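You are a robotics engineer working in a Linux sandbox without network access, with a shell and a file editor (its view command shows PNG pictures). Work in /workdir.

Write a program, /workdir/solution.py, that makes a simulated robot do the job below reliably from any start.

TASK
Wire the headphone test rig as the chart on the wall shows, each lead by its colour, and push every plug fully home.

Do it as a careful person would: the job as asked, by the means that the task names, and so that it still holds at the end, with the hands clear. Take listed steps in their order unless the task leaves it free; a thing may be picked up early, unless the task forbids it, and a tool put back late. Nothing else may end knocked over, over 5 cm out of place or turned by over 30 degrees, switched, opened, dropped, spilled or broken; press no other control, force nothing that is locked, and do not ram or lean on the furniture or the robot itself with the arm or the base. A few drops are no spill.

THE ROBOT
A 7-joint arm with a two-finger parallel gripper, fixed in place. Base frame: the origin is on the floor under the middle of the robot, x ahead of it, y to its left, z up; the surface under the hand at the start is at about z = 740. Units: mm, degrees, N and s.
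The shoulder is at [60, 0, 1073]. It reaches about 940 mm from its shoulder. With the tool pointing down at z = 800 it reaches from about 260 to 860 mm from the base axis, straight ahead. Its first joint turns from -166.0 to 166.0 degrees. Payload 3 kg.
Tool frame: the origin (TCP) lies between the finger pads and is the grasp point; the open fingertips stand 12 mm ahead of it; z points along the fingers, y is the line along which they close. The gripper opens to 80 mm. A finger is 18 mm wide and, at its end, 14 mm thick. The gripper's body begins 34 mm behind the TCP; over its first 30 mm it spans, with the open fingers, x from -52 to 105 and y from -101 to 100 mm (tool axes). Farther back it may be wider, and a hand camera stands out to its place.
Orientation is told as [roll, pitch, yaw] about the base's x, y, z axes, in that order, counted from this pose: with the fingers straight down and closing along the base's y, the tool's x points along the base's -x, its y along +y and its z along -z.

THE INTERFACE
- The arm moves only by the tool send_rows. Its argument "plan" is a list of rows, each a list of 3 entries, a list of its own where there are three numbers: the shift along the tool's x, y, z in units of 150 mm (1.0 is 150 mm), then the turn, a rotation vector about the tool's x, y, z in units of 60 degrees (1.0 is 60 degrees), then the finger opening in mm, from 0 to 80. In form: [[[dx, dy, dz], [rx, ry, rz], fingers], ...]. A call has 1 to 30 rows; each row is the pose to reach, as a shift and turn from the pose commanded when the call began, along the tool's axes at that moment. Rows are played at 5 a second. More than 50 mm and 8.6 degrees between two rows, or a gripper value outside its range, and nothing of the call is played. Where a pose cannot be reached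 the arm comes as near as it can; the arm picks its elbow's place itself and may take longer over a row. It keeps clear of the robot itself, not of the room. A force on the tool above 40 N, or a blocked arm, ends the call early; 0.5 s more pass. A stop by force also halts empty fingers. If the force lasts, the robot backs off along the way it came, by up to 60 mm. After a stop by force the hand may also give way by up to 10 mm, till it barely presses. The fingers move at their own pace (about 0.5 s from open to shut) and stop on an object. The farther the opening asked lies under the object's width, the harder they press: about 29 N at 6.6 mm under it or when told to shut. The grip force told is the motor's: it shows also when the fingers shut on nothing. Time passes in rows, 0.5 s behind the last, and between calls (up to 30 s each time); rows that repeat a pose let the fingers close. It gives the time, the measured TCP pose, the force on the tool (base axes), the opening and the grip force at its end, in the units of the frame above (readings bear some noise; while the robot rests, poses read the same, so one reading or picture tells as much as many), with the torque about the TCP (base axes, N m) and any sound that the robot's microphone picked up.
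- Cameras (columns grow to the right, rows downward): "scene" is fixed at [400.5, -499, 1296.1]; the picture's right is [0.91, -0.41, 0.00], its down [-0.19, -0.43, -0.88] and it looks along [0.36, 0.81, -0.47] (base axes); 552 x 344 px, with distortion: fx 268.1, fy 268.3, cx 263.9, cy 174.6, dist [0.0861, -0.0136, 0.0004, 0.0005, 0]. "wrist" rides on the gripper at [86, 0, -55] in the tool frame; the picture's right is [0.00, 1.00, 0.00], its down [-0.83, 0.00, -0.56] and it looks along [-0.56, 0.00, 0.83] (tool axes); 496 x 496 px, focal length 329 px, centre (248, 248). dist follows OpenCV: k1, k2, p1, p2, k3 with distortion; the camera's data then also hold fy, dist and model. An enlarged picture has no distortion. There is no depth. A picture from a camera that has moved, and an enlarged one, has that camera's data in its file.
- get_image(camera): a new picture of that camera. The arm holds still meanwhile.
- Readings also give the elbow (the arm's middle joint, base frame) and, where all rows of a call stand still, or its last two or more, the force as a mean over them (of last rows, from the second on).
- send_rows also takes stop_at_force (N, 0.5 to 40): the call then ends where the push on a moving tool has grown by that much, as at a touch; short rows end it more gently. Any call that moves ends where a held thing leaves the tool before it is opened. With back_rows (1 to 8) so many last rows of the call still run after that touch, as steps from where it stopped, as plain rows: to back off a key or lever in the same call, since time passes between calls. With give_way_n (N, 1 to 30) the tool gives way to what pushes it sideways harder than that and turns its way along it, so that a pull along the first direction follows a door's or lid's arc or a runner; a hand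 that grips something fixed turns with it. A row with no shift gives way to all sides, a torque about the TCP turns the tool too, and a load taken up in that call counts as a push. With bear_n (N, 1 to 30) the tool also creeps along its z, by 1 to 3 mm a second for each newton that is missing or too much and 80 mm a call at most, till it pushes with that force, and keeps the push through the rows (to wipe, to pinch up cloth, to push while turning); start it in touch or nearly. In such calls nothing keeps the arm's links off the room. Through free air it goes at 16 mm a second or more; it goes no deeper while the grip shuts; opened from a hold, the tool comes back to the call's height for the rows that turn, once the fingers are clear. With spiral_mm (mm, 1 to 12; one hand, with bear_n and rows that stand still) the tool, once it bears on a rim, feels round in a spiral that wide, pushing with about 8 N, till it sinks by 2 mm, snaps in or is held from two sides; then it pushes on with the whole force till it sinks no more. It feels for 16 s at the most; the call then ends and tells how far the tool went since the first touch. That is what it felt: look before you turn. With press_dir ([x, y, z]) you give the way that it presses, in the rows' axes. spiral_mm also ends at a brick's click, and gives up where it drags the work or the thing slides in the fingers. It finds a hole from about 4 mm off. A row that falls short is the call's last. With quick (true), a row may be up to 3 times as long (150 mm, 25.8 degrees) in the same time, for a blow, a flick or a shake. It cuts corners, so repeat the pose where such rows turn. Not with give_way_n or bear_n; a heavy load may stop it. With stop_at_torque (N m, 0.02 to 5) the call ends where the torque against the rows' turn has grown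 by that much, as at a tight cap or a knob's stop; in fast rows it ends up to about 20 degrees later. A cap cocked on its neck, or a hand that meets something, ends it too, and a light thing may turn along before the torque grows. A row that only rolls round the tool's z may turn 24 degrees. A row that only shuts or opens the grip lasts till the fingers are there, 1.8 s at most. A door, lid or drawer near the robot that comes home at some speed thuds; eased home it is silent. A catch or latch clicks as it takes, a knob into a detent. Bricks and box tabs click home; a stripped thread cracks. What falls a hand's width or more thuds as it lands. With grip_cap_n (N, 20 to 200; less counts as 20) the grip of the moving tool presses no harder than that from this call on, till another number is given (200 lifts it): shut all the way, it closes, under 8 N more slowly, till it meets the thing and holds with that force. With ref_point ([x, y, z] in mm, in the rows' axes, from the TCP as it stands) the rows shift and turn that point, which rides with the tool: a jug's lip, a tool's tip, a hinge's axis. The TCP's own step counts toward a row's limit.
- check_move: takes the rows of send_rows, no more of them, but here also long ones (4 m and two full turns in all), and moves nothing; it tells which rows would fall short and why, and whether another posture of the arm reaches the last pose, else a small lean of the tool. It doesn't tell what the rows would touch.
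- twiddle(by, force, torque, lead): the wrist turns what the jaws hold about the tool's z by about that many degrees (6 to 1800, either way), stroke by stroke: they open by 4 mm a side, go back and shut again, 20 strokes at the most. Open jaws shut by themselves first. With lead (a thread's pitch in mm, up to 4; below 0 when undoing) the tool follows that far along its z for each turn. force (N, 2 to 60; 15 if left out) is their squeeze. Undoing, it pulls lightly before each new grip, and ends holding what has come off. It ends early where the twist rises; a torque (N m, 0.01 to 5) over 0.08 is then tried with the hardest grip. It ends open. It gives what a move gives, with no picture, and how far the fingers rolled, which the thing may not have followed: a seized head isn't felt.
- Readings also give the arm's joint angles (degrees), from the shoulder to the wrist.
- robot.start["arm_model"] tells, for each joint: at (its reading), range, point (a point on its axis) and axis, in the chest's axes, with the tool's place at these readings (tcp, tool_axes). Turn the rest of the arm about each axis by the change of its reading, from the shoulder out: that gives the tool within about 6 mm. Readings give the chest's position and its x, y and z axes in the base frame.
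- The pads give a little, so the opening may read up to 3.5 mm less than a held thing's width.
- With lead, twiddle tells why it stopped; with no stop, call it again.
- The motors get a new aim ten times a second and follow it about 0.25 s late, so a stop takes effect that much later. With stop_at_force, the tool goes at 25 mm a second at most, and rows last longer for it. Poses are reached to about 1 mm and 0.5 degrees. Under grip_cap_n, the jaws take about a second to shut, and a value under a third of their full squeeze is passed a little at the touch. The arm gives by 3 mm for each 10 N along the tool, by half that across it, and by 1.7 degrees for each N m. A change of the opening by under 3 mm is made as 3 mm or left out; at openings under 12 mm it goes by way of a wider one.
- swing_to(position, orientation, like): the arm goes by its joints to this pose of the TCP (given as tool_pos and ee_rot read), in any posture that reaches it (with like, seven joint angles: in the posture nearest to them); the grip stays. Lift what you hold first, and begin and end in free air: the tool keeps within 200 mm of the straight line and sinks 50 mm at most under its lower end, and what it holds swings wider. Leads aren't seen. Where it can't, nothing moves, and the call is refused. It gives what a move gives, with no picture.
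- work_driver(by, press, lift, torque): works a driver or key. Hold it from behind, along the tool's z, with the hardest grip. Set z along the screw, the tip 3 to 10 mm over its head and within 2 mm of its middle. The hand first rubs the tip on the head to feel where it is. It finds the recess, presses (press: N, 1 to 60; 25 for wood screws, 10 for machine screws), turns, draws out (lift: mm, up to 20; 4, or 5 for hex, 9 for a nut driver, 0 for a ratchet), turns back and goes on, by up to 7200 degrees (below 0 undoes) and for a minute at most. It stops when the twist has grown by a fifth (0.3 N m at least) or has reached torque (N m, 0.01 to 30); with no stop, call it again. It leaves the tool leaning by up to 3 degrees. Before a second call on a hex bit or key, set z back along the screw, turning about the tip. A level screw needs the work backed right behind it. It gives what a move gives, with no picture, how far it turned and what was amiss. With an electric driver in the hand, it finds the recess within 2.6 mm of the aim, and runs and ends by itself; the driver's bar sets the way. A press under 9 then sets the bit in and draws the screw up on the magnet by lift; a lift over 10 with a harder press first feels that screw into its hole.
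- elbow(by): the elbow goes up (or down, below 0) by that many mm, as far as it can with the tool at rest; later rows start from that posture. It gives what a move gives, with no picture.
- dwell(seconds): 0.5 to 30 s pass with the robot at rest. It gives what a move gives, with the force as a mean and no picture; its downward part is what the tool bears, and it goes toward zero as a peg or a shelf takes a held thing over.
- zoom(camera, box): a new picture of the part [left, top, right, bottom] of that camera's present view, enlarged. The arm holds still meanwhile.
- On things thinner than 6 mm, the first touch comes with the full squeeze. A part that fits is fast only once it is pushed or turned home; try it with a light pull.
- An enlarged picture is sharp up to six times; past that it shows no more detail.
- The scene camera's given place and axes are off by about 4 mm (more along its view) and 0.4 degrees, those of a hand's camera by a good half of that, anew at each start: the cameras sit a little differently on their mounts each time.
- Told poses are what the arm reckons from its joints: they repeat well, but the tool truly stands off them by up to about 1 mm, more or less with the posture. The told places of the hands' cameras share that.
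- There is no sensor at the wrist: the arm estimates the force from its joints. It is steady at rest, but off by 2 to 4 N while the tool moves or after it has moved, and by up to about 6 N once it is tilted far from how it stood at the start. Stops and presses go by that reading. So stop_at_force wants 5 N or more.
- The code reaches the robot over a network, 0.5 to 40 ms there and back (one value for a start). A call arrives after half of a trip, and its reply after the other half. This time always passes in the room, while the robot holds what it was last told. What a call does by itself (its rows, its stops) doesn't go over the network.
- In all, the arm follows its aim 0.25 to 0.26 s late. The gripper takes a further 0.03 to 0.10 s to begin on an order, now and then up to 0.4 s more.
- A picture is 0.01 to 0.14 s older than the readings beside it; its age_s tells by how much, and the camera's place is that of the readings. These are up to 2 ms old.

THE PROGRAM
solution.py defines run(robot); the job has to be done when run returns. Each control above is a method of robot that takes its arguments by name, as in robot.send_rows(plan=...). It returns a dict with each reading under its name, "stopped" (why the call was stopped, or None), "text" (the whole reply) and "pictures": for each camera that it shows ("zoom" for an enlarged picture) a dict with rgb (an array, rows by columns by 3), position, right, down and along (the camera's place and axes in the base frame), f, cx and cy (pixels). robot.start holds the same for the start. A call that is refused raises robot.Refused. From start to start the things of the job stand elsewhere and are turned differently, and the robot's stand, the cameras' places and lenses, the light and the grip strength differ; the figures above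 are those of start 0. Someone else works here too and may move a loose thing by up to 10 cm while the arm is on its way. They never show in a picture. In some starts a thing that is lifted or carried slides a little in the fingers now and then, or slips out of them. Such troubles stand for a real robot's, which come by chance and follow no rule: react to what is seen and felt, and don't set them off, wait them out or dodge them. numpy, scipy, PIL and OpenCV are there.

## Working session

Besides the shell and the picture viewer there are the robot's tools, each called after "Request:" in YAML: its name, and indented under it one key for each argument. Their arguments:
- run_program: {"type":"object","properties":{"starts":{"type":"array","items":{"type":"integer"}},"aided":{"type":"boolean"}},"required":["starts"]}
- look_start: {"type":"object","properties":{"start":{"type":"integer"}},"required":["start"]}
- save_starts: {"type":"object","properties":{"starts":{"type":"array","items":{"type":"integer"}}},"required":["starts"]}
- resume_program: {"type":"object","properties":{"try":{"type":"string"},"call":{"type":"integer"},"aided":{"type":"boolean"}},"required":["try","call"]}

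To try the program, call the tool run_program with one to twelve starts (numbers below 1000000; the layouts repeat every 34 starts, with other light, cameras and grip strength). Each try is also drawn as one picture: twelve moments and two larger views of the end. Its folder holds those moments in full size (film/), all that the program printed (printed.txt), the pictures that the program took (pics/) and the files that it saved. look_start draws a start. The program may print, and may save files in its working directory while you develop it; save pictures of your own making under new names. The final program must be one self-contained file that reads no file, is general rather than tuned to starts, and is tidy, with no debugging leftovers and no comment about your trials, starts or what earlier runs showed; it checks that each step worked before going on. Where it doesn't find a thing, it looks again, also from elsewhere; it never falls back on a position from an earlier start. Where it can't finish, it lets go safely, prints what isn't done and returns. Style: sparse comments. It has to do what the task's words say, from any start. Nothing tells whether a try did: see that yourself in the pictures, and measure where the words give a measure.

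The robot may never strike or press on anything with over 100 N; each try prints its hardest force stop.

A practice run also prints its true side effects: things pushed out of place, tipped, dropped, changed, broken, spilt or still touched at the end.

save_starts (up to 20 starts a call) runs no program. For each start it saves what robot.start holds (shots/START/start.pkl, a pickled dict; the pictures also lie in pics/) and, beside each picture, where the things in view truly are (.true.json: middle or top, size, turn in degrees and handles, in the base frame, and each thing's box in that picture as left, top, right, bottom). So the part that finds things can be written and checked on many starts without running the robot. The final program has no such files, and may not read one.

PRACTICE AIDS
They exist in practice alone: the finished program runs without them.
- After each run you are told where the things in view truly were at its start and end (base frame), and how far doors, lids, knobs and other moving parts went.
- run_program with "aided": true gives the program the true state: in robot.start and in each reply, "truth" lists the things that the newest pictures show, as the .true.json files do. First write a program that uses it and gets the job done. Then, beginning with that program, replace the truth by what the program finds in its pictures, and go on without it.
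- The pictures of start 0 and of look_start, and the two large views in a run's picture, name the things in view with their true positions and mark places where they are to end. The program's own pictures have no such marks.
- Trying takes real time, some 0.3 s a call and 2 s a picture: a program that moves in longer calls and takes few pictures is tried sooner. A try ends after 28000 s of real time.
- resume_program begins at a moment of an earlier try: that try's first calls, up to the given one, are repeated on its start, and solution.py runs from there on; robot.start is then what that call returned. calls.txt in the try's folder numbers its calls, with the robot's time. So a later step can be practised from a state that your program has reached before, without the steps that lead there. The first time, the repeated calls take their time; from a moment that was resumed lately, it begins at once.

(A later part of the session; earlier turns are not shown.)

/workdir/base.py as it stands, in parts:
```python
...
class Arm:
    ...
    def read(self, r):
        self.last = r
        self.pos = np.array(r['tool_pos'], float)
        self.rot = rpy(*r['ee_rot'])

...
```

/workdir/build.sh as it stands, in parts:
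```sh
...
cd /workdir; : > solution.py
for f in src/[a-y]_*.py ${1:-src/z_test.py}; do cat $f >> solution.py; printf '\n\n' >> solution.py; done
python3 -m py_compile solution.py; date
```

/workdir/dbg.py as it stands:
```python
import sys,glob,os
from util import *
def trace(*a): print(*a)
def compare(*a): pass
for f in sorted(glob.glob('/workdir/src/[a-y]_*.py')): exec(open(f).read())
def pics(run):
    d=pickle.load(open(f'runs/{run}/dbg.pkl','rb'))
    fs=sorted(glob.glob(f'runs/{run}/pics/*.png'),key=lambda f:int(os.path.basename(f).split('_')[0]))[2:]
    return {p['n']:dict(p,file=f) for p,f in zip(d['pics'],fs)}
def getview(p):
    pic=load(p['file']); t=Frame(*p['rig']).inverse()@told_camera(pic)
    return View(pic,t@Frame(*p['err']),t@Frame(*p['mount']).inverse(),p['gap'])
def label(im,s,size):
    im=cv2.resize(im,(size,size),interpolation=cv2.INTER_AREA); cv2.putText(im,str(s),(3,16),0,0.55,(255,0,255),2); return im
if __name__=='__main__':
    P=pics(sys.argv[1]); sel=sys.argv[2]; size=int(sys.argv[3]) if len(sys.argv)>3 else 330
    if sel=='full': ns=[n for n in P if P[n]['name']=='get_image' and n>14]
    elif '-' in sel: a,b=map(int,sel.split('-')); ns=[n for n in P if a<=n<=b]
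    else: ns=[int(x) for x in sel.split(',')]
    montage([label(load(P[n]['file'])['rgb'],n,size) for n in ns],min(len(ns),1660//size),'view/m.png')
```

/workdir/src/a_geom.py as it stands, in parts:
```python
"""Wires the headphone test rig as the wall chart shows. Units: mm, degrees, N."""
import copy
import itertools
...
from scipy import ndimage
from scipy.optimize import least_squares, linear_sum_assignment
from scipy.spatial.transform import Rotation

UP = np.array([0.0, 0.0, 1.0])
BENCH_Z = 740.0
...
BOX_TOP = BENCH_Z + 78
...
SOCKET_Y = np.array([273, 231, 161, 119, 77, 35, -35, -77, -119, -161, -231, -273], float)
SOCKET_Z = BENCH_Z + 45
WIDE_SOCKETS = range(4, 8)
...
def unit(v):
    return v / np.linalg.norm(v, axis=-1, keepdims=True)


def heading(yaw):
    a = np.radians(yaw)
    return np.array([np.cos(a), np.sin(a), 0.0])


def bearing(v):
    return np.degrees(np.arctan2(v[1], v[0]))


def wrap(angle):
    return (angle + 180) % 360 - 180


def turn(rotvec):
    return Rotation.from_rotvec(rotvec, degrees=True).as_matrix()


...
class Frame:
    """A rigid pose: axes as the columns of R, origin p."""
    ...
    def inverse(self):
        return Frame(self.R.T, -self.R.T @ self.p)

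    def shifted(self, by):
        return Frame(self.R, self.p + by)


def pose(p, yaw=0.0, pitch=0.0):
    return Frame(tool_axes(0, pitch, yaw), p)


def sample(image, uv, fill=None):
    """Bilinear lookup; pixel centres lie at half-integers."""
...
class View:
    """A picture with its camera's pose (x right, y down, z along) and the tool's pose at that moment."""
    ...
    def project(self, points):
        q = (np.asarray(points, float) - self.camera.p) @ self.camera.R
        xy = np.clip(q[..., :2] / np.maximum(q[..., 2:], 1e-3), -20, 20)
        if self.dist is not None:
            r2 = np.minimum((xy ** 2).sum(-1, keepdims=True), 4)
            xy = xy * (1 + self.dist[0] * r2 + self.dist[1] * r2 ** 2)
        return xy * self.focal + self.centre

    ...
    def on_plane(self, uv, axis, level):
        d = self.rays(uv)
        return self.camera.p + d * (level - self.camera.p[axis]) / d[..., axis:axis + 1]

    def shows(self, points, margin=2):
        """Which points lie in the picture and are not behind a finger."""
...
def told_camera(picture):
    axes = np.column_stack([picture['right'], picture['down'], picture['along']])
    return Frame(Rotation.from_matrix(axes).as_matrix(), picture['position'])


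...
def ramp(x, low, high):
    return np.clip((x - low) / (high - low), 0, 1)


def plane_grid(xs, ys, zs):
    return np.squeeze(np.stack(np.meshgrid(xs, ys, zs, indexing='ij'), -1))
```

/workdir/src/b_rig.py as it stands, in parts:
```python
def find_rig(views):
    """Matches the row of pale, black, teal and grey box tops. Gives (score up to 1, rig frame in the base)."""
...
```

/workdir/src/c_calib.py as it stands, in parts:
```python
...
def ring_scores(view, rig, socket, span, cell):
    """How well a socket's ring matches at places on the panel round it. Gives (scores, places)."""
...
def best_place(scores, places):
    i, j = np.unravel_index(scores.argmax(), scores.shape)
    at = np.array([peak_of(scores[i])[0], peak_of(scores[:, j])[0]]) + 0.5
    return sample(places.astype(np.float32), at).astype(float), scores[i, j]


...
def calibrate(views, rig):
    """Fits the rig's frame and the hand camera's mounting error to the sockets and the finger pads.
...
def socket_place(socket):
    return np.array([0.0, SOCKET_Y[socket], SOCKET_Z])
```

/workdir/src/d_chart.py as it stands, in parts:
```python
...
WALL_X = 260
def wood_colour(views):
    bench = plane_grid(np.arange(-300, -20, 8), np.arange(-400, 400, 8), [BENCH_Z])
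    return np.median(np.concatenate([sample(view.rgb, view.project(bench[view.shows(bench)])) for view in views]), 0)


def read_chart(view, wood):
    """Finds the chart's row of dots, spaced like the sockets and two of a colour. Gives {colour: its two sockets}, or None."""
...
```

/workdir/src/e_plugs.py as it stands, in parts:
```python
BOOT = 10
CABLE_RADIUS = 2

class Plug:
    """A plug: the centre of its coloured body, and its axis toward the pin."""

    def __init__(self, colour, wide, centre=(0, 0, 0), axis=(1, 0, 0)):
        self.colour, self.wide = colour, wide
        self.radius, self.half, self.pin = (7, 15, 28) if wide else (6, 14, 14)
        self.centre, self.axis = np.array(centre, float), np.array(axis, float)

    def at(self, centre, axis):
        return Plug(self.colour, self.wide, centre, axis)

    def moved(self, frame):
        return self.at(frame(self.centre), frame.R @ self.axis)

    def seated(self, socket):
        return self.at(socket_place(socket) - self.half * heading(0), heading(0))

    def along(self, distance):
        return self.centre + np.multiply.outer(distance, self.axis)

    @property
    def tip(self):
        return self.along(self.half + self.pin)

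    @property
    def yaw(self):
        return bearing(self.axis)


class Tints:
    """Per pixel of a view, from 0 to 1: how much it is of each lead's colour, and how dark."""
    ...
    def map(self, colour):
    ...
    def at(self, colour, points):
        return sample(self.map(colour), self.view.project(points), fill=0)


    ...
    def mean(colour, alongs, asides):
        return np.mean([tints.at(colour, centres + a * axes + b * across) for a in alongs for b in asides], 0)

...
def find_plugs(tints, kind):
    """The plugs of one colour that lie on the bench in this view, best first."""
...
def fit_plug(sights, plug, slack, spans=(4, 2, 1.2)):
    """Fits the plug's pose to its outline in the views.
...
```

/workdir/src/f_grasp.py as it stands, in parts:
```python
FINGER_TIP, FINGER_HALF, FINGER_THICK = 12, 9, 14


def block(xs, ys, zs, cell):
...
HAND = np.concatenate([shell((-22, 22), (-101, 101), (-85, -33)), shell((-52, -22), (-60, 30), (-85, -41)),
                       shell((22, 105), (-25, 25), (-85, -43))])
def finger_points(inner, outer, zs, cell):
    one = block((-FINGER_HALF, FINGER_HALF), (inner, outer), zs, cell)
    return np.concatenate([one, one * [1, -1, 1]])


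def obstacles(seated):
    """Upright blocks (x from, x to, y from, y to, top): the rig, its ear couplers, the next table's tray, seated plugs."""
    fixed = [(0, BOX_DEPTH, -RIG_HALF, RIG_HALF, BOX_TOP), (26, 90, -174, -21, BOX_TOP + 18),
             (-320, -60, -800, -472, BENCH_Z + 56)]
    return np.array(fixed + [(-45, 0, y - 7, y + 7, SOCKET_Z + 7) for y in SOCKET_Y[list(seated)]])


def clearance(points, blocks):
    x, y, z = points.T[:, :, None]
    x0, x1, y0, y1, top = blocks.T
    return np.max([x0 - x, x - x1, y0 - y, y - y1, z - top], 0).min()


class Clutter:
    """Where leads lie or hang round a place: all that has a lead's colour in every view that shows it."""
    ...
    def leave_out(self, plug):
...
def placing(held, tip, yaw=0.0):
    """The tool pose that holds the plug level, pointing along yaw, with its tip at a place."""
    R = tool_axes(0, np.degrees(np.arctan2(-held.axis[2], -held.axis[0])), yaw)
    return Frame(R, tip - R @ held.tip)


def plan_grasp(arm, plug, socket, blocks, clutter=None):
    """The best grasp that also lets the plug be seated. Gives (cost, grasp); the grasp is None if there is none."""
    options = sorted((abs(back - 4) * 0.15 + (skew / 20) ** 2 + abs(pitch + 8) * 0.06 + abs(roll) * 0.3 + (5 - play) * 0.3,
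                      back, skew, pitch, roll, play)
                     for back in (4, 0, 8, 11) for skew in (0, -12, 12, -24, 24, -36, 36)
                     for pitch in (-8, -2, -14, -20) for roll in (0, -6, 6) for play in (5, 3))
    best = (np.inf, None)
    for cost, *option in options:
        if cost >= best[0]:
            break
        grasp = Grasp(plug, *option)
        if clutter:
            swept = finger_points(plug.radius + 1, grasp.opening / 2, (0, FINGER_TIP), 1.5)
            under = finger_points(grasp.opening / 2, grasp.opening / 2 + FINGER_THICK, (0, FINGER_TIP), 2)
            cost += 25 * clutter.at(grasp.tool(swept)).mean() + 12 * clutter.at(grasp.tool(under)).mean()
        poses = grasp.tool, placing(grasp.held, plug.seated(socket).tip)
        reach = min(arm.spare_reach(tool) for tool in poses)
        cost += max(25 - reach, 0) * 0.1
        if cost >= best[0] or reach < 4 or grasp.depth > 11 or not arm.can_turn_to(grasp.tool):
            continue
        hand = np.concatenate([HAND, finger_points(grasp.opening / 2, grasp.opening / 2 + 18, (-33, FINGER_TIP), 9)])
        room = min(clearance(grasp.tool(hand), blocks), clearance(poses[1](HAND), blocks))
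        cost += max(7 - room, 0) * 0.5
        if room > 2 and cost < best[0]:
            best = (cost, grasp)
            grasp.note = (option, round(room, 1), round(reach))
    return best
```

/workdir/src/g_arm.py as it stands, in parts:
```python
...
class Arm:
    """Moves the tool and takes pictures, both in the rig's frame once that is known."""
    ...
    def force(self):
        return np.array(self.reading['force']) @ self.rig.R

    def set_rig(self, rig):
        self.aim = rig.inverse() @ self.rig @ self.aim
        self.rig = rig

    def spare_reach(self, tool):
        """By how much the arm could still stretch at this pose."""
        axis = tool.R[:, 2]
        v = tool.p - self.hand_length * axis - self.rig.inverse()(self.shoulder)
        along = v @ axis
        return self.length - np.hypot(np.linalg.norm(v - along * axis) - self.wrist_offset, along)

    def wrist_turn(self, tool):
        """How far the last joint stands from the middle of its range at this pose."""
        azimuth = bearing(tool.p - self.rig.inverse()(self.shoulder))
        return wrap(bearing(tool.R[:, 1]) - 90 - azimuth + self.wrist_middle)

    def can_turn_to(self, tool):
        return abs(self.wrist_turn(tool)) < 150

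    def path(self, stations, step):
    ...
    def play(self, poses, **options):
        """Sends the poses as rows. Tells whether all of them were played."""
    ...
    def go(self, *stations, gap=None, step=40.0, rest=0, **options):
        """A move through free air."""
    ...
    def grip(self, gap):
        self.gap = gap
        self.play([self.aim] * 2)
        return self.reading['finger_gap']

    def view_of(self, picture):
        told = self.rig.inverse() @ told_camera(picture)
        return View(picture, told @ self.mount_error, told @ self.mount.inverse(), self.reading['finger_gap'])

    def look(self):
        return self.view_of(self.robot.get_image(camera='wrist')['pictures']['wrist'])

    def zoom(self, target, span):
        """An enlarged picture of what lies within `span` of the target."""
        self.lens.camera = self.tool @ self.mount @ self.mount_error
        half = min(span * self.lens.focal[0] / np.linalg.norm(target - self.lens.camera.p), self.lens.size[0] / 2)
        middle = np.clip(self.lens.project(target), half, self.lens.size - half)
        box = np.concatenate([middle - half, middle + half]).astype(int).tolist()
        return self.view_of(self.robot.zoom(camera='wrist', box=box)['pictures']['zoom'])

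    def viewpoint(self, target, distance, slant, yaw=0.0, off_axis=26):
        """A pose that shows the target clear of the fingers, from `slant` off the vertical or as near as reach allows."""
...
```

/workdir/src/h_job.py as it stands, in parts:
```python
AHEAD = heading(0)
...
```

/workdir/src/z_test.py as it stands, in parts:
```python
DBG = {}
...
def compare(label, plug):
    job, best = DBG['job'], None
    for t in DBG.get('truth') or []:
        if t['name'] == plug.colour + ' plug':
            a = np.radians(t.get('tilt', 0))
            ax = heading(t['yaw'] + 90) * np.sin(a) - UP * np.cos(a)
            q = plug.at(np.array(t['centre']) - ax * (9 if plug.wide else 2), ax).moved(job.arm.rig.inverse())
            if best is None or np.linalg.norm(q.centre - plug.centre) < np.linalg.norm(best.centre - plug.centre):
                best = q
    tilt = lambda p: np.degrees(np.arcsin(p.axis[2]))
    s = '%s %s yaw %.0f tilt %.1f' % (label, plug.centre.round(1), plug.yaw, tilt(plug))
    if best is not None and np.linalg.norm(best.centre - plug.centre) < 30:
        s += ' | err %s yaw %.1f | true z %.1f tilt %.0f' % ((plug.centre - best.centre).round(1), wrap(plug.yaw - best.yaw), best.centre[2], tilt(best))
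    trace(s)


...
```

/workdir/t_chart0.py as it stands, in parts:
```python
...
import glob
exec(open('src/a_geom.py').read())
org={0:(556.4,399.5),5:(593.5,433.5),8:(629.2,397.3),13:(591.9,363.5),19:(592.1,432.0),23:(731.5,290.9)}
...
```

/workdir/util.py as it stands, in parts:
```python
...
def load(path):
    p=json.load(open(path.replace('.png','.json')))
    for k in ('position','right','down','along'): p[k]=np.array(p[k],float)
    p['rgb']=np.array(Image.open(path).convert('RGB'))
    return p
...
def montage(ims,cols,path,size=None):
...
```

View /workdir/view/m.png

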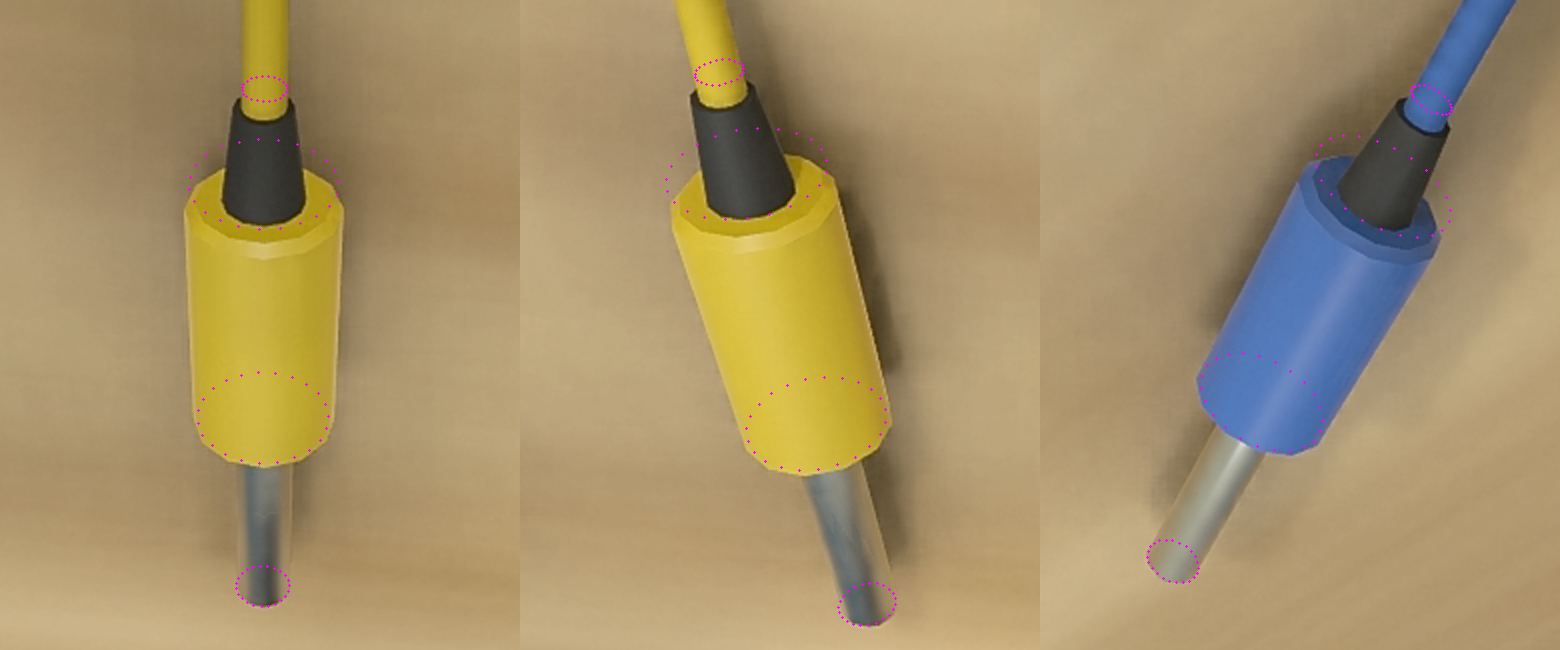

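```bash
cd /workdir && python3 - <<'E'
import re,glob
def sub(f,a,b):
    s=open(f).read(); assert a in s,(f,a); open(f,'w').write(s.replace(a,b))
sub('src/e_plugs.py',"self.radius, self.half, self.pin = (7, 15, 28) if wide else (6, 14, 14)","self.radius, self.pin = (7, 30) if wide else (6, 14)")
sub('src/e_plugs.py',"BOOT = 10\nCABLE_RADIUS = 2","BODY_HALF, BOOT = 14, 10\nCABLE_RADIUS, CABLE_LENGTH = 2, 280")
for f in glob.glob('src/*.py'):
    s=open(f).read(); open(f,'w').write(re.sub(r'\b(self|plug|kind|held)\.half\b','BODY_HALF',s))
sub('src/z_test.py',"(9 if plug.wide","(10 if plug.wide")
sub('src/a_geom.py',"UP = np.array([0.0, 0.0, 1.0])","AHEAD, LEFT, UP = np.eye(3)")
sub('src/a_geom.py',"from scipy.optimize import least_squares, linear_sum_assignment","from scipy.optimize import least_squares\nfrom scipy.spatial import cKDTree")
sub('src/e_plugs.py',"BODY_HALF * heading(0), heading(0))","BODY_HALF * AHEAD, AHEAD)")
E
git mv 2>/dev/null; cat > src/f2_leads.py <<'E'
E
rm src/f2_leads.py; mv src/h_job.py src/i_job.py; mv src/g_arm.py src/h_arm.py; mv src/f_grasp.py src/g_grasp.py
cat > src/f_leads.py <<'E'
TRACE_STEP = 4
LOOP_REACH = 162


def trace_cable(sights, plug):
    """Follows the cable from the boot to the lead's middle by a beam search."""
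    bends = np.radians([0, -4, 4, -9, 9, -16, 16])
    paths = np.array([[[*plug.along(-BODY_HALF - BOOT)[:2], BENCH_Z + 3]]])
    angles, scores = np.radians([plug.yaw + 180]), np.zeros(1)
    for _ in range(CABLE_LENGTH // 2 // TRACE_STEP):
        parent = np.repeat(np.arange(len(paths)), len(bends))
        bend = np.tile(bends, len(paths))
        angle = angles[parent] + bend
        way = np.column_stack([np.cos(angle), np.sin(angle), 0 * angle])
        ends = paths[parent, -1] + TRACE_STEP * way
        probes = ends + np.multiply.outer([-1.5, 0, 1.5], np.cross(UP, way))
        score = scores[parent] + tint_in(sights, plug.colour, probes).mean(0) - 4 * bend ** 2
        keep = np.argsort(-score)[:250]
        paths, angles, scores = np.concatenate([paths[parent[keep]], ends[keep, None]], 1), angle[keep], score[keep]
    return paths[0]


def tint_in(sights, colour, points):
    return np.max([tints.at(colour, points) * tints.view.shows(points) for tints in sights], 0)


class Lead:
    """An unfinished lead on the bench: its loose plugs, the left one first, and the cable behind each."""

    def __init__(self, plugs, tails):
        self.colour = plugs[0].colour
        self.front = np.mean([plug.centre for plug in plugs], 0)
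        self.bight = np.mean([tail[-1] for tail in tails], 0)
        left = np.cross(UP, self.front - self.bight + 20 * AHEAD)
        order = np.argsort([-plug.centre @ left for plug in plugs])
        self.plugs, self.tails = [plugs[k] for k in order], [tails[k] for k in order]
        self.points = np.concatenate(self.tails + [plug.spine() for plug in plugs])

    def moved(self, frame):
        return Lead([plug.moved(frame) for plug in self.plugs], [frame(tail) for tail in self.tails])

    def lies_under(self, other, sights):
        points = np.concatenate([ndimage.zoom(tail, (4, 1), order=1) for tail in self.tails])
        points = points[cKDTree(other.points).query(points)[0] < 8]
        return any(((tints.at(self.colour, points) < 0.3) & (tints.at(other.colour, points) > 0.7)).sum() > 1 for tints in sights)


def loop_distance(points, loops):
    """How far the points keep from the bench areas under finished leads, given by their socket pairs."""
    distance = np.full(len(points), 500.0)
    for left, right in (SOCKET_Y[pair] for pair in loops):
        half = (left - right) / 2 + CABLE_RADIUS
        away = np.hypot(np.minimum(points[:, 0] + LOOP_REACH - half, 0), points[:, 1] - (left + right) / 2)
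        distance = np.minimum(distance, away - half)
    return distance.min()


def partner_after(plug, socket):
    """Where a plug will lie once the other end of its lead is in the socket: drawn in if far off, and splayed."""
    anchor = np.array([-40, SOCKET_Y[socket], plug.centre[2]])
    offset = plug.centre - anchor
    offset *= min(1, 200 / np.linalg.norm(offset))
    return plug.at(anchor + offset, unit(offset * [1, 0.9, 0] + 150 * AHEAD))


class Site:
    """What is round a lead: the loops of finished leads, and the other leads on the bench."""

    def __init__(self, loops, others):
        self.loops = loops
        self.tree = cKDTree(np.concatenate([lead.points[:, :2] for lead in others] + [[[1e4, 0]]]))

    def nearest(self, points):
        return self.tree.query(points[:, :2])[0]

    def covered(self, plug):
        """From 0 to 1: how surely a loop hangs in the way of taking this plug."""
        return ramp(loop_distance(plug.footprint(), self.loops), 10, -4)

    def cost(self, plug):
        x, y, _ = plug.centre
        crowding = ramp(self.nearest(plug.spine()).min(), 26, 7)
        edges = 3 * ramp(x, -115, -50) + 8 * ramp(x, -240, -300) + 6 * ramp(y, -330, -390) + 6 * ramp(y, 350, 410)
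        return 8 * self.covered(plug) + ramp(loop_distance(plug.footprint(), self.loops), 35, 10) + 2.5 * crowding + edges


def sequence(lead, sockets, end):
    """The poses that the lead's plugs will be taken from, beginning with its left (0) or right (-1) one."""
    return [lead.plugs[end]] + [partner_after(plug, sockets[end]) for plug in lead.plugs if plug is not lead.plugs[end]]


def wiring_cost(lead, sockets, end, site):
    plugs = sequence(lead, sockets, end)
    crossing = ramp((plugs[-1].centre[1] - SOCKET_Y[sockets[end]]) * (1 if end else -1), 90, 10)
    return sum(map(site.cost, plugs)) + 4 * crossing * (len(plugs) > 1)


def towing(lead, hitch, pull):
    """How the lead moves when its cable is drawn along at the hitch: like a trailer."""
    trailer = (hitch - lead.front) * [1, 1, 0]
    before = np.radians(wrap(bearing(trailer) - bearing(pull)))
    after = 2 * np.arctan(np.tan(before / 2) * np.exp(-np.linalg.norm(pull) / np.linalg.norm(trailer)))
    R = turn(UP * np.degrees(after - before))
    return Frame(R, hitch + pull - R @ hitch)
E
python3 - <<'E'
def sub(f,a,b):
    s=open(f).read(); assert a in s,(f,a); open(f,'w').write(s.replace(a,b))
sub('/workdir/src/e_plugs.py',"""    @property
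    def tip(self):""","""    def spine(self):
        return self.along(np.linspace(-BODY_HALF - BOOT, BODY_HALF + self.pin, 12))

    def footprint(self):
        \"\"\"The plug's ends and the outsides of the fingers that take it.\"\"\"
        aside = (self.radius + 16) * heading(self.yaw + 90)
        return np.array([self.tip, self.along(-BODY_HALF - BOOT), self.along(-4) + aside, self.along(-4) - aside])

    @property
    def tip(self):""")
s=open('/workdir/src/g_grasp.py').read()
s=s.replace("""        hand = np.concatenate([HAND, finger_points(grasp.opening / 2, grasp.opening / 2 + 18, (-33, FINGER_TIP), 9)])
        room = min(clearance(grasp.tool(hand), blocks), clearance(poses[1](HAND), blocks))
""","""        room = min(clearance(grasp.tool(hand_points(grasp.opening)), blocks), clearance(poses[1](HAND), blocks))
""")
s=s.replace("""def obstacles(seated):""","""def hand_points(opening):
    return np.concatenate([HAND, finger_points(opening / 2, opening / 2 + 18, (-33, FINGER_TIP), 9)])


def obstacles(seated):""")
s=s.replace("FINGER_THICK = 12, 9, 14\n","FINGER_THICK = 12, 9, 14\nCABLE_OPENING = 16\n")
s+='''

def cable_grasps(arm, lead, site, blocks, tried):
    """Upright poses that take the lead by its cable, as (cost, tool, length of cable to the plug), best first."""
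    grasps, hand = [], hand_points(CABLE_OPENING)
    tips = finger_points(0, CABLE_OPENING / 2 + FINGER_THICK, (FINGER_TIP, FINGER_TIP), 4)
    whole = len(lead.plugs) == 2
    for tail in lead.tails:
        for k, flip in itertools.product(range(len(tail) * 2 // 3 if whole else 4, len(tail) - 1), (0, 180)):
            tool = pose([*tail[k, :2], BENCH_Z + FINGER_TIP], bearing(tail[k - 1] - tail[k + 1]) + flip)
            if arm.can_turn_to(tool) and arm.spare_reach(tool) > 5 and clearance(tool(hand), blocks) > 3:
                cost = ((len(tail) - k) * 0.15 if whole else k * 0.06) + abs(wrap(bearing(tool.R[:, 1]) - 90)) / 200
                cost += 5 * ramp(site.nearest(tool(tips)).min(), 10, 2) + 4 * ramp(loop_distance(tool(tips), site.loops), 12, 0)
                cost += sum(2 * ramp(np.linalg.norm(tool.p - place), 25, 10) for place in tried)
                grasps.append((cost + 10 * ramp(tool.p[0], -315, -335), tool, k * TRACE_STEP))
    return sorted(grasps, key=lambda grasp: grasp[0])


def plan_tow(arm, lead, sockets, anchor, site, later, blocks, tried):
    """Where to take the cable and where to draw it, so that the plugs come to lie free. Gives two poses, or None.

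    anchor is where the cable leaves the lead's seated plug, if there is one; later are the loops yet to be made."""
    best = (np.inf, None)
    for first_cost, tool, length in cable_grasps(arm, lead, site, blocks, tried)[:12:4]:
        trailer = unit((tool.p - lead.front) * [1, 1, 0])
        for distance, veer in itertools.product(range(30, 220, 15), range(-90, 91, 10)):
            pull = distance * heading(bearing(trailer) + veer)
            motion = towing(lead, tool.p, pull)
            goal = motion @ tool
            if goal.p[0] < -350 or not -380 < goal.p[1] < 400:
                continue
            if anchor is not None and np.linalg.norm(goal.p - anchor) > CABLE_LENGTH - length - 35:
                continue
            moved = lead.moved(motion)
            cost = first_cost + distance / 100 + (veer / 70) ** 2 + ramp(goal.p[0], -315, -350)
            cost += min(wiring_cost(moved, sockets, end, site) for end in (0, -1)) + 0.5 * sum(map(site.cost, moved.plugs))
            cost += 0.5 * sum(map(later.covered, moved.plugs)) + 8 * np.mean(site.nearest(moved.points) < 12)
            if (cost < best[0] and arm.can_turn_to(goal) and arm.spare_reach(goal) > 5
                    and abs(arm.wrist_turn(goal) - arm.wrist_turn(tool)) < 150
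                    and clearance(goal(hand_points(CABLE_OPENING)), blocks) > 3):
                best = (cost, (tool, goal))
                note = [(p.centre[:2].round(), round(p.yaw)) for p in moved.plugs], length, round(first_cost, 1), round(cost, 1)
    trace('tow', best[1] and note)
    return best[1]
'''
open('/workdir/src/g_grasp.py','w').write(s)
sub('/workdir/src/h_arm.py',"""    def look(self):
        return self.view_of(self.robot.get_image(camera='wrist')['pictures']['wrist'])
""","""    def look(self):
        return self.view_of(self.robot.get_image(camera='wrist')['pictures']['wrist'])

    def find_mount(self):
        \"\"\"Takes the camera's told place on the hand anew, with the arm at rest.\"\"\"
        camera = told_camera(self.robot.get_image(camera='wrist')['pictures']['wrist'])
        self.mount = (self.rig @ self.tool).inverse() @ camera
        trace('mount', self.mount.p.round(2), self.mount.R[:, 2].round(4))
""")
E
cat > src/i_job.py <<'E'
HOVER = 70


class Setback(Exception):
    """A step didn't work and has to be begun again."""


class Job:
    def __init__(self, robot):
        self.robot = robot
        self.arm = Arm(robot)
        self.wood = None
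        self.wiring, self.kinds, self.seated = {}, {}, {}
        self.sights, self.leads, self.last_seen = [], {}, {}
        self.setbacks, self.tows = collections.Counter(), collections.Counter()
        self.awkward, self.hitches = set(), []

    def survey(self):
        arm, pictures = self.arm, self.robot.start['pictures']
        score, rig = find_rig([arm.view_of(pictures['wrist']), View(pictures['scene'])])
        arm.set_rig(rig)
        views = []
        for y in np.array([190, 0, -190]) * (1 if arm.tool.p[1] > 0 else -1):
            arm.go(arm.viewpoint([0, y, SOCKET_Z], 250, 45, off_axis=32), rest=2)
            if not views:
                arm.find_mount()
            views.append(arm.look())
            trace('tool off', (views[-1].tool.p - arm.tool.p).round(2))
        frame, error, seen = calibrate(views, Frame())
        trace('rig', score, len(seen), (rig @ frame).p.round(1), bearing((rig @ frame).R[:, 0]))
        arm.set_rig(rig @ Frame(frame.R, frame.p * [1, 1, 0]))
        arm.mount_error = error
        self.wood = wood_colour(views)
        arm.go(arm.viewpoint([WALL_X, -20, BOX_TOP + 170], 520, 62, off_axis=42), rest=2)
        self.wiring = read_chart(arm.look(), self.wood)
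        trace(self.wiring)
        self.kinds = {colour: Plug(colour, sockets[0] in WIDE_SOCKETS) for colour, sockets in self.wiring.items()}
        self.last_seen = {colour: 1.3 * SOCKET_Y[sockets].mean() for colour, sockets in self.wiring.items()}

    def open_sockets(self, colour):
        return [socket for socket in self.wiring[colour] if socket not in self.seated]

    def unfinished(self):
        return [colour for colour in self.wiring if self.open_sockets(colour)]

    def site(self, colour, also_wired=()):
        loops = [pair for other, pair in self.wiring.items() if other in also_wired or not self.open_sockets(other)]
        return Site(loops, [lead for other, lead in self.leads.items() if other != colour])

    def loose_plugs(self, tints, colour):
        """Gives (trust, plug) for each plug of the colour that lies on the bench in this view."""
        view, kind, found = tints.view, self.kinds[colour], []
        ghosts = [view.on_plane(view.project(plug.centre), 2, BENCH_Z + kind.radius)
                  for plug in self.seated.values() if plug.colour == colour]
        for plug in find_plugs(tints, kind)[:5]:
            if all(np.linalg.norm(plug.centre - ghost) > 12 for ghost in ghosts):
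                plug, quality = fit_plug([tints], plug, [3, 3, 0.01, 10, 0.01], (3, 1.5))
                if quality > 0.42:
                    found.append((quality - np.linalg.norm((plug.centre - view.camera.p)[:2]) / 600, plug))
        return found

    def scan(self, wanted):
        """Looks down on the bench until the loose plugs of the wanted leads are found, and notes all leads seen."""
        ys, stops = sorted(self.last_seen[colour] for colour in wanted), []
        while ys:
            group = [y for y in ys if y < ys[0] + 230]
            stops.append((-140, np.clip((group[0] + group[-1]) / 2, -280, 300), 360 if len(wanted) > 1 else 310, 0))
            ys = ys[len(group):]
        if abs(stops[0][1] - self.arm.tool.p[1]) > abs(stops[-1][1] - self.arm.tool.p[1]):
            stops.reverse()
        near = stops[-1][1]
        spare = [(-60, near + 70, 280, 25), (-60, near - 70, 280, 40)] + [(x, y, 360, 0) for x in (-200, -40) for y in (-260, 0, 260)]
        self.sights, found = [], {colour: [] for colour in self.unfinished()}
        for x, y, distance, slant in stops + spare:
            self.arm.go(self.arm.viewpoint([x, y, BENCH_Z], distance, slant), gap=80, rest=2)
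            self.sights.append(Tints(self.arm.look(), self.wood))
            for colour, known in found.items():
                ranked = sorted(known + self.loose_plugs(self.sights[-1], colour), key=lambda item: -item[0])
                known[:] = [(trust, plug) for k, (trust, plug) in enumerate(ranked)
                            if all(np.linalg.norm(plug.centre - other.centre) > 11 for _, other in ranked[:k])]
            if len(self.sights) >= len(stops) and all(len(found[colour]) >= len(self.open_sockets(colour)) for colour in wanted):
                break
        self.leads = {}
        for colour, known in found.items():
            plugs = [plug for _, plug in known[:len(self.open_sockets(colour))]]
            if plugs:
                lead = self.leads[colour] = Lead(plugs, [trace_cable(self.sights, plug) for plug in plugs])
                self.last_seen[colour] = lead.points[:, 1].mean()
        show_scan(self)

    def rank_ends(self, lead):
        """The lead's ends that can be begun with as it lies, best first."""
        sockets, site, blocks = self.open_sockets(lead.colour), self.site(lead.colour), obstacles(self.seated)
        ends = []
        for end in sorted((0, -1)[:len(sockets)], key=lambda end: wiring_cost(lead, sockets, end, site)):
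            first, *rest = sequence(lead, sockets, end)
            plugs = [first] + [plug.at(plug.centre + 10 * AHEAD, plug.axis) for plug in rest]
            if (max(map(site.covered, plugs + lead.plugs)) < 0.5 and wiring_cost(lead, sockets, end, site) < 10
                    and all(plan_grasp(self.arm, plug, sockets[end - k], blocks)[1] for k, plug in enumerate(plugs))):
                ends.append(end)
        return ends

    def next_lead(self, leads):
        """The lead to wire next: one that lies on top, and whose loop will cover few of the others."""
        ready = {lead: bool(self.rank_ends(lead)) for lead in leads}
        pairs = list(itertools.permutations(leads, 2))
        under = {(a, b): a.lies_under(b, self.sights) for a, b in pairs}
        covers = {}
        for a, b in pairs:
            site, sockets = Site([self.wiring[a.colour]], []), self.open_sockets(b.colour)
            end = min((0, -1), key=lambda end: wiring_cost(b, sockets, end, site))
            covers[a, b] = max(map(site.covered, sequence(b, sockets, end) + b.plugs))

        def cost(order):
            tows = sum(max([covers[a, b] for a in order[:k]] + [not ready[b]]) for k, b in enumerate(order))
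            tangles = sum(3 * under[pair] + 0.3 * covers[pair] for pair in itertools.combinations(order, 2))
            return tows + tangles + 0.1 * (not ready[order[0]]) + abs(order[0].front[1] - self.arm.tool.p[1]) / 1e4

        order = min(itertools.permutations(leads), key=cost)
        trace('order', [(lead.colour, int(ready[lead])) for lead in order], round(cost(order), 1), 'under', [(a.colour, b.colour) for a, b in pairs if under[a, b]])
        return order[0]

    def step(self, todo):
        """Seats one plug, or lays one lead free for that."""
        begun = [colour for colour in todo if len(self.open_sockets(colour)) == 1][:1]
        self.current = (begun or todo)[0]
        self.scan(begun or todo)
        leads = [self.leads[colour] for colour in begun or todo if colour in self.leads]
        if not leads:
            raise Setback('no loose plug is to be seen')
        lead = self.next_lead(leads)
        colour = self.current = lead.colour
        for other in leads:
            if other is not lead and loop_distance(other.bight[None], [self.wiring[colour]]) < 35 and self.tows[other.colour] < 2:
                self.current = other.colour
                return self.tow(other, [colour])
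        ends = self.rank_ends(lead)
        sockets = self.open_sockets(colour)
        if colour in self.awkward or (not ends and not begun and self.tows[colour] < 2):
            return self.tow(lead)
        end = ends[0] if ends else min((0, -1), key=lambda end: wiring_cost(lead, sockets, end, self.site(colour)))
        plugs = sequence(lead, sockets, end)
        trace('==', colour, sockets[end], [(p.centre[:2].round(), round(p.yaw)) for p in plugs], ends, round(wiring_cost(lead, sockets, end, self.site(colour)), 1))
        self.insert(self.pick(plugs[0], sockets[end]), sockets[end])
        self.last_seen[colour] = plugs[-1].centre[1]

    def tow(self, lead, also_wired=()):
        """Takes the lead by its cable and draws it to where its plugs can be gripped."""
        arm, colour = self.arm, lead.colour
        self.tows[colour] += 1
        self.awkward.discard(colour)
        anchor = next((plug.along(-BODY_HALF - BOOT) for plug in self.seated.values() if plug.colour == colour), None)
        later = Site([self.wiring[other] for other in self.unfinished() if other != colour], [])
        plan = plan_tow(arm, lead, self.open_sockets(colour), anchor, self.site(colour, also_wired), later,
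                        obstacles(self.seated), self.hitches)
        if plan is None:
            raise Setback('the hand has no room at the cable')
        start, goal = plan
        trace('FETCH', colour, start.p[:2].round(), goal.p[:2].round(), round(bearing(-start.R[:, 0])), round(bearing(-goal.R[:, 0])))
        self.hitches.append(start.p)
        arm.go(start.shifted(UP * HOVER), gap=CABLE_OPENING, rest=2)
        tints = Tints(arm.look(), self.wood)
        shifts = np.arange(-7, 7.1, 0.5)
        strips = start(plane_grid(np.arange(-6, 7, 2), shifts, [FINGER_TIP - 3]))
        profile = ndimage.gaussian_filter1d(tints.at(colour, strips).mean(0), 2)
        if profile.max() < 0.4:
            raise Setback('the cable has moved')
        start = start.shifted(start.R[:, 1] * shifts[profile.argmax()])
        arm.go(start.shifted(UP * 15), step=20)
        arm.go(start.shifted(UP * 0.7), step=4)
        trace('down', shifts[profile.argmax()], (arm.tool.p - start.p).round(1), arm.force.round(1))
        trace('gripped', arm.grip(0))
        arm.go(start.shifted(UP * 35), goal.shifted(UP * 35), goal.shifted(UP * 6), step=15)
        trace('towed', arm.reading['finger_gap'])
        arm.grip(CABLE_OPENING)
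        arm.go(goal.shifted(UP * HOVER), step=25)
        self.last_seen[colour] = lead.moved(goal @ start.inverse()).points[:, 1].mean()

    def pick(self, plug, socket):
        arm, blocks = self.arm, obstacles(self.seated)
        compare('overhead', plug)
        self.awkward.add(plug.colour)
        cost, grasp = plan_grasp(arm, plug, socket, blocks)
        if grasp is None:
            raise Setback('the hand has no room at the plug')
        hover = grasp.tool.shifted(UP * HOVER)
        sides = [hover.shifted(side * 50 * heading(plug.yaw + 90) + UP * 5) for side in (-1, 1)]
        sights = []
        for tool in min(sides, key=lambda tool: tool.p[0] - arm.spare_reach(tool)), hover:
            arm.go(tool.shifted(UP * 12), gap=grasp.opening, rest=2)
            sights.append(Tints(arm.zoom(plug.centre, 50), self.wood))
        plug, quality = fit_plug(sights, plug, [3, 3, 3, 8, 8])
        compare('stereo', plug)
        if quality < 0.4:
            self.awkward.discard(plug.colour)
            raise Setback('the plug has moved')
        if plug.centre[2] < BENCH_Z + plug.radius + 2.5 and abs(plug.axis[2]) < 0.05:
            flat = plug.at([*plug.centre[:2], BENCH_Z + plug.radius], heading(plug.yaw))
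            plug = fit_plug(sights[1:], flat, [2, 2, 0.01, 5, 0.01], (2, 1.2))[0]
            compare('flat', plug)
        overhead = min(self.sights, key=lambda tints: np.linalg.norm((tints.view.camera.p - plug.centre)[:2]))
        clutter = Clutter(sights + [overhead], plug.centre, 50)
        clutter.leave_out(plug)
        cost, grasp = plan_grasp(arm, plug, socket, blocks, clutter)
        if grasp is None:
            raise Setback('the hand has no room at the plug')
        trace('grasp', round(cost, 1), grasp.note)
        show_grasp(clutter, grasp, plug)
        arm.go(grasp.tool.shifted(UP * HOVER), grasp.tool.shifted(UP * 18), gap=grasp.opening, step=20)
        arm.go(grasp.tool, step=5)
        trace('down', (arm.tool.p - grasp.tool.p).round(1), arm.force.round(1))
        gap = arm.grip(0)
        trace('gripped', gap, (arm.tool.p - grasp.tool.p).round(1), arm.force.round(1))
        if not -3.5 < gap - 2 * plug.radius < 1:
            raise Setback('the fingers did not close on the plug alone')
        self.awkward.discard(plug.colour)
        held = grasp.held.moved(arm.tool.inverse() @ grasp.tool)
        return held.at(held.centre * [1, 0, 1], unit(held.axis * [1, 0, 1]))

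    def insert(self, held, socket):
        arm, mouth = self.arm, socket_place(socket)
        lifted = arm.aim.shifted(UP * HOVER)
        clear = lifted.shifted(AHEAD * min(-60 - lifted.p[0], 0))
        before = placing(held, mouth - 18 * AHEAD)
        arm.go(lifted, clear, before.shifted(UP * 30), before, step=25, rest=2)
        trace('carried', arm.reading['finger_gap'], arm.force.round(1), arm.reading['joint angles'])
        tints = Tints(arm.zoom(arm.tool(held.along(BODY_HALF)), 35), self.wood)
        compare('carried', held.moved(arm.tool))
        plug, quality = fit_plug([tints], held.moved(arm.tool), [3, 1, 0.01, 1, 0.01])
        compare('carried fit', plug)
        compare('carried free', fit_plug([tints], held.moved(arm.tool), [4, 1, 4, 1, 15])[0])
        if arm.reading['finger_gap'] < held.radius:
            raise Setback('the plug slipped out of the fingers')
        held = plug.moved(arm.tool.inverse())
        place, score = best_place(*ring_scores(tints.view, Frame(), socket, 5, 0.3))
        if score > 0.6:
            mouth = tints.view.on_plane(tints.view.project(place), 2, SOCKET_Z)
        trace('ring', round(score, 2), (mouth - socket_place(socket)).round(1))
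        arm.sounds = ''
        for width in (3, 5):
            arm.go(placing(held, mouth + UP * 0.3), step=4)
            arm.play([arm.aim] * 5, bear_n=20, press_dir=(AHEAD @ arm.aim.R).tolist(), spiral_mm=width)
            trace('spiral', (arm.tool(held.along(BODY_HALF)) - mouth).round(1), arm.force.round(1), arm.sounds, arm.reading['stopped'])
            if (arm.tool(held.tip) - mouth)[0] > 4:
                break
            arm.go(placing(held, mouth - 6 * AHEAD), step=4)
        else:
            raise Setback('the pin did not find the socket')
        rest = arm.aim
        firm = rest.shifted(6.5 * AHEAD)
        arm.play(arm.path([firm], 2.5) + [firm] * 2)
        trace('push', (arm.tool(held.along(BODY_HALF)) - mouth).round(1), arm.force.round(1), arm.sounds)
        arm.play(arm.path([rest], 4))
        arm.grip(2 * held.radius + 10)
        arm.aim = arm.tool
        arm.go(arm.aim.shifted(UP * 50), step=20, rest=1)
        tints = Tints(arm.zoom(mouth - 14 * AHEAD, 35), self.wood)
        plug, quality = fit_plug([tints], held.at(mouth - BODY_HALF * AHEAD, AHEAD), [3, 1, 0.01, 1, 0.01])
        compare('seated', plug)
        trace('RESULT', held.colour, socket, 'gap', (mouth - plug.along(BODY_HALF)).round(1), quality, arm.sounds)
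        self.seated[socket] = plug

    def let_go(self):
        arm = self.arm
        if arm.gap == 0 and arm.reading['finger_gap'] > 3 and arm.aim.p[2] > BENCH_Z + 25:
            low = Frame(arm.aim.R, [-190, arm.aim.p[1], BENCH_Z + 20])
            arm.play(arm.path([arm.aim.shifted(UP * 30), low.shifted(UP * 60), low], 10))
        arm.grip(max(arm.gap, 26))
        arm.play(arm.path([Frame(arm.aim.R, [*arm.aim.p[:2], max(arm.aim.p[2], BOX_TOP + 35)])], 25))

    def work(self):
        self.survey()
        while todo := [colour for colour in self.unfinished() if self.setbacks[colour] < 3]:
            try:
                self.step(todo)
            except (Setback, Blocked) as trouble:
                trace('SETBACK', self.current, trouble)
                self.setbacks[self.current] += 1
                self.let_go()
        for y in (190, 0, -190):
            self.arm.go(self.arm.viewpoint([0, y, SOCKET_Z], 250, 45, off_axis=32), rest=2, gap=80)
            self.arm.look()
E
sed -i 's/^import copy$/import collections\nimport copy/' src/a_geom.py
cat >> src/z_test.py <<'E'


def show_scan(job):
    g = plane_grid(np.arange(40, -360, -1.5), np.arange(450, -450, -1.5), [BENCH_Z + 3])
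    best = np.full(g.shape[:2], 1e9)
    im = np.zeros(g.shape, np.uint8)
    for t in job.sights:
        d = np.where(t.view.shows(g), np.linalg.norm(g - t.view.camera.p, axis=-1), 2e9)
        m = d < best
        im[m] = sample(t.view.rgb, t.view.project(g))[m]
        best = np.minimum(best, d)
    px = lambda p: (int((450 - p[1]) / 1.5), int((40 - p[0]) / 1.5))
    for lead in job.leads.values():
        for tail, plug in zip(lead.tails, lead.plugs):
            for p in tail[::3]:
                cv2.circle(im, px(p), 1, (0, 0, 0), -1)
            cv2.line(im, px(plug.centre), px(plug.tip), (255, 0, 255), 1)
    cv2.putText(im, str(DBG['n']), (3, 16), 0, 0.55, (255, 0, 255), 2)
    DBG.setdefault('scans', []).append(im)


def show_grasp(clutter, grasp, plug):
    im = cv2.resize((np.dstack([clutter.plan] * 3) * 255).astype(np.uint8), None, fx=2, fy=2, interpolation=cv2.INTER_NEAREST)
    pts = np.concatenate([grasp.tool(finger_points(grasp.opening / 2, grasp.opening / 2 + 14, (12, 12), 3)), plug.spine()])
    for q in ((pts[:, :2] - clutter.corner) * 2).astype(int):
        cv2.circle(im, (int(q[1]), int(q[0])), 1, (255, 0, 0), -1)
    im = im[::-1, ::-1].copy()
    cv2.putText(im, str(DBG['n']), (3, 16), 0, 0.55, (255, 0, 255), 2)
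    DBG.setdefault('grasps', []).append(im)
E
python3 - <<'E'
s=open('/workdir/dbg.py').read()
s=s.replace("if __name__=='__main__':\n","""if __name__=='__main__' and sys.argv[2] in('scans','grasps'):
    ims=pickle.load(open(f'runs/{sys.argv[1]}/dbg.pkl','rb'))[sys.argv[2]]
    if len(sys.argv)>3: ims=eval('ims[%s]'%sys.argv[3])
    if sys.argv[2]=='scans': montage(ims,4 if len(ims)>9 else 3,'view/m.png',(420,187) if len(ims)>9 else (550,245))
    else: montage(ims,7,'view/m.png')
elif __name__=='__main__':
""")
open('/workdir/dbg.py','w').write(s)
E
cat > lg.sh <<'E'
#!/bin/bash
grep -E "${2:-==|grasp|RESULT|SETBACK|NOTE|FETCH|tow |order}" /workdir/runs/$1/log.txt | sed -E 's/np\.float(64|32)//g; s/array//g; s/stopped in row.*it sank.*//; s/\(the readings.*//; s/ +/ /g' | cut -c1-${3:-150}
E
chmod +x lg.sh; ./build.sh
```

```text
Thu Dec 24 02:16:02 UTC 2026
```

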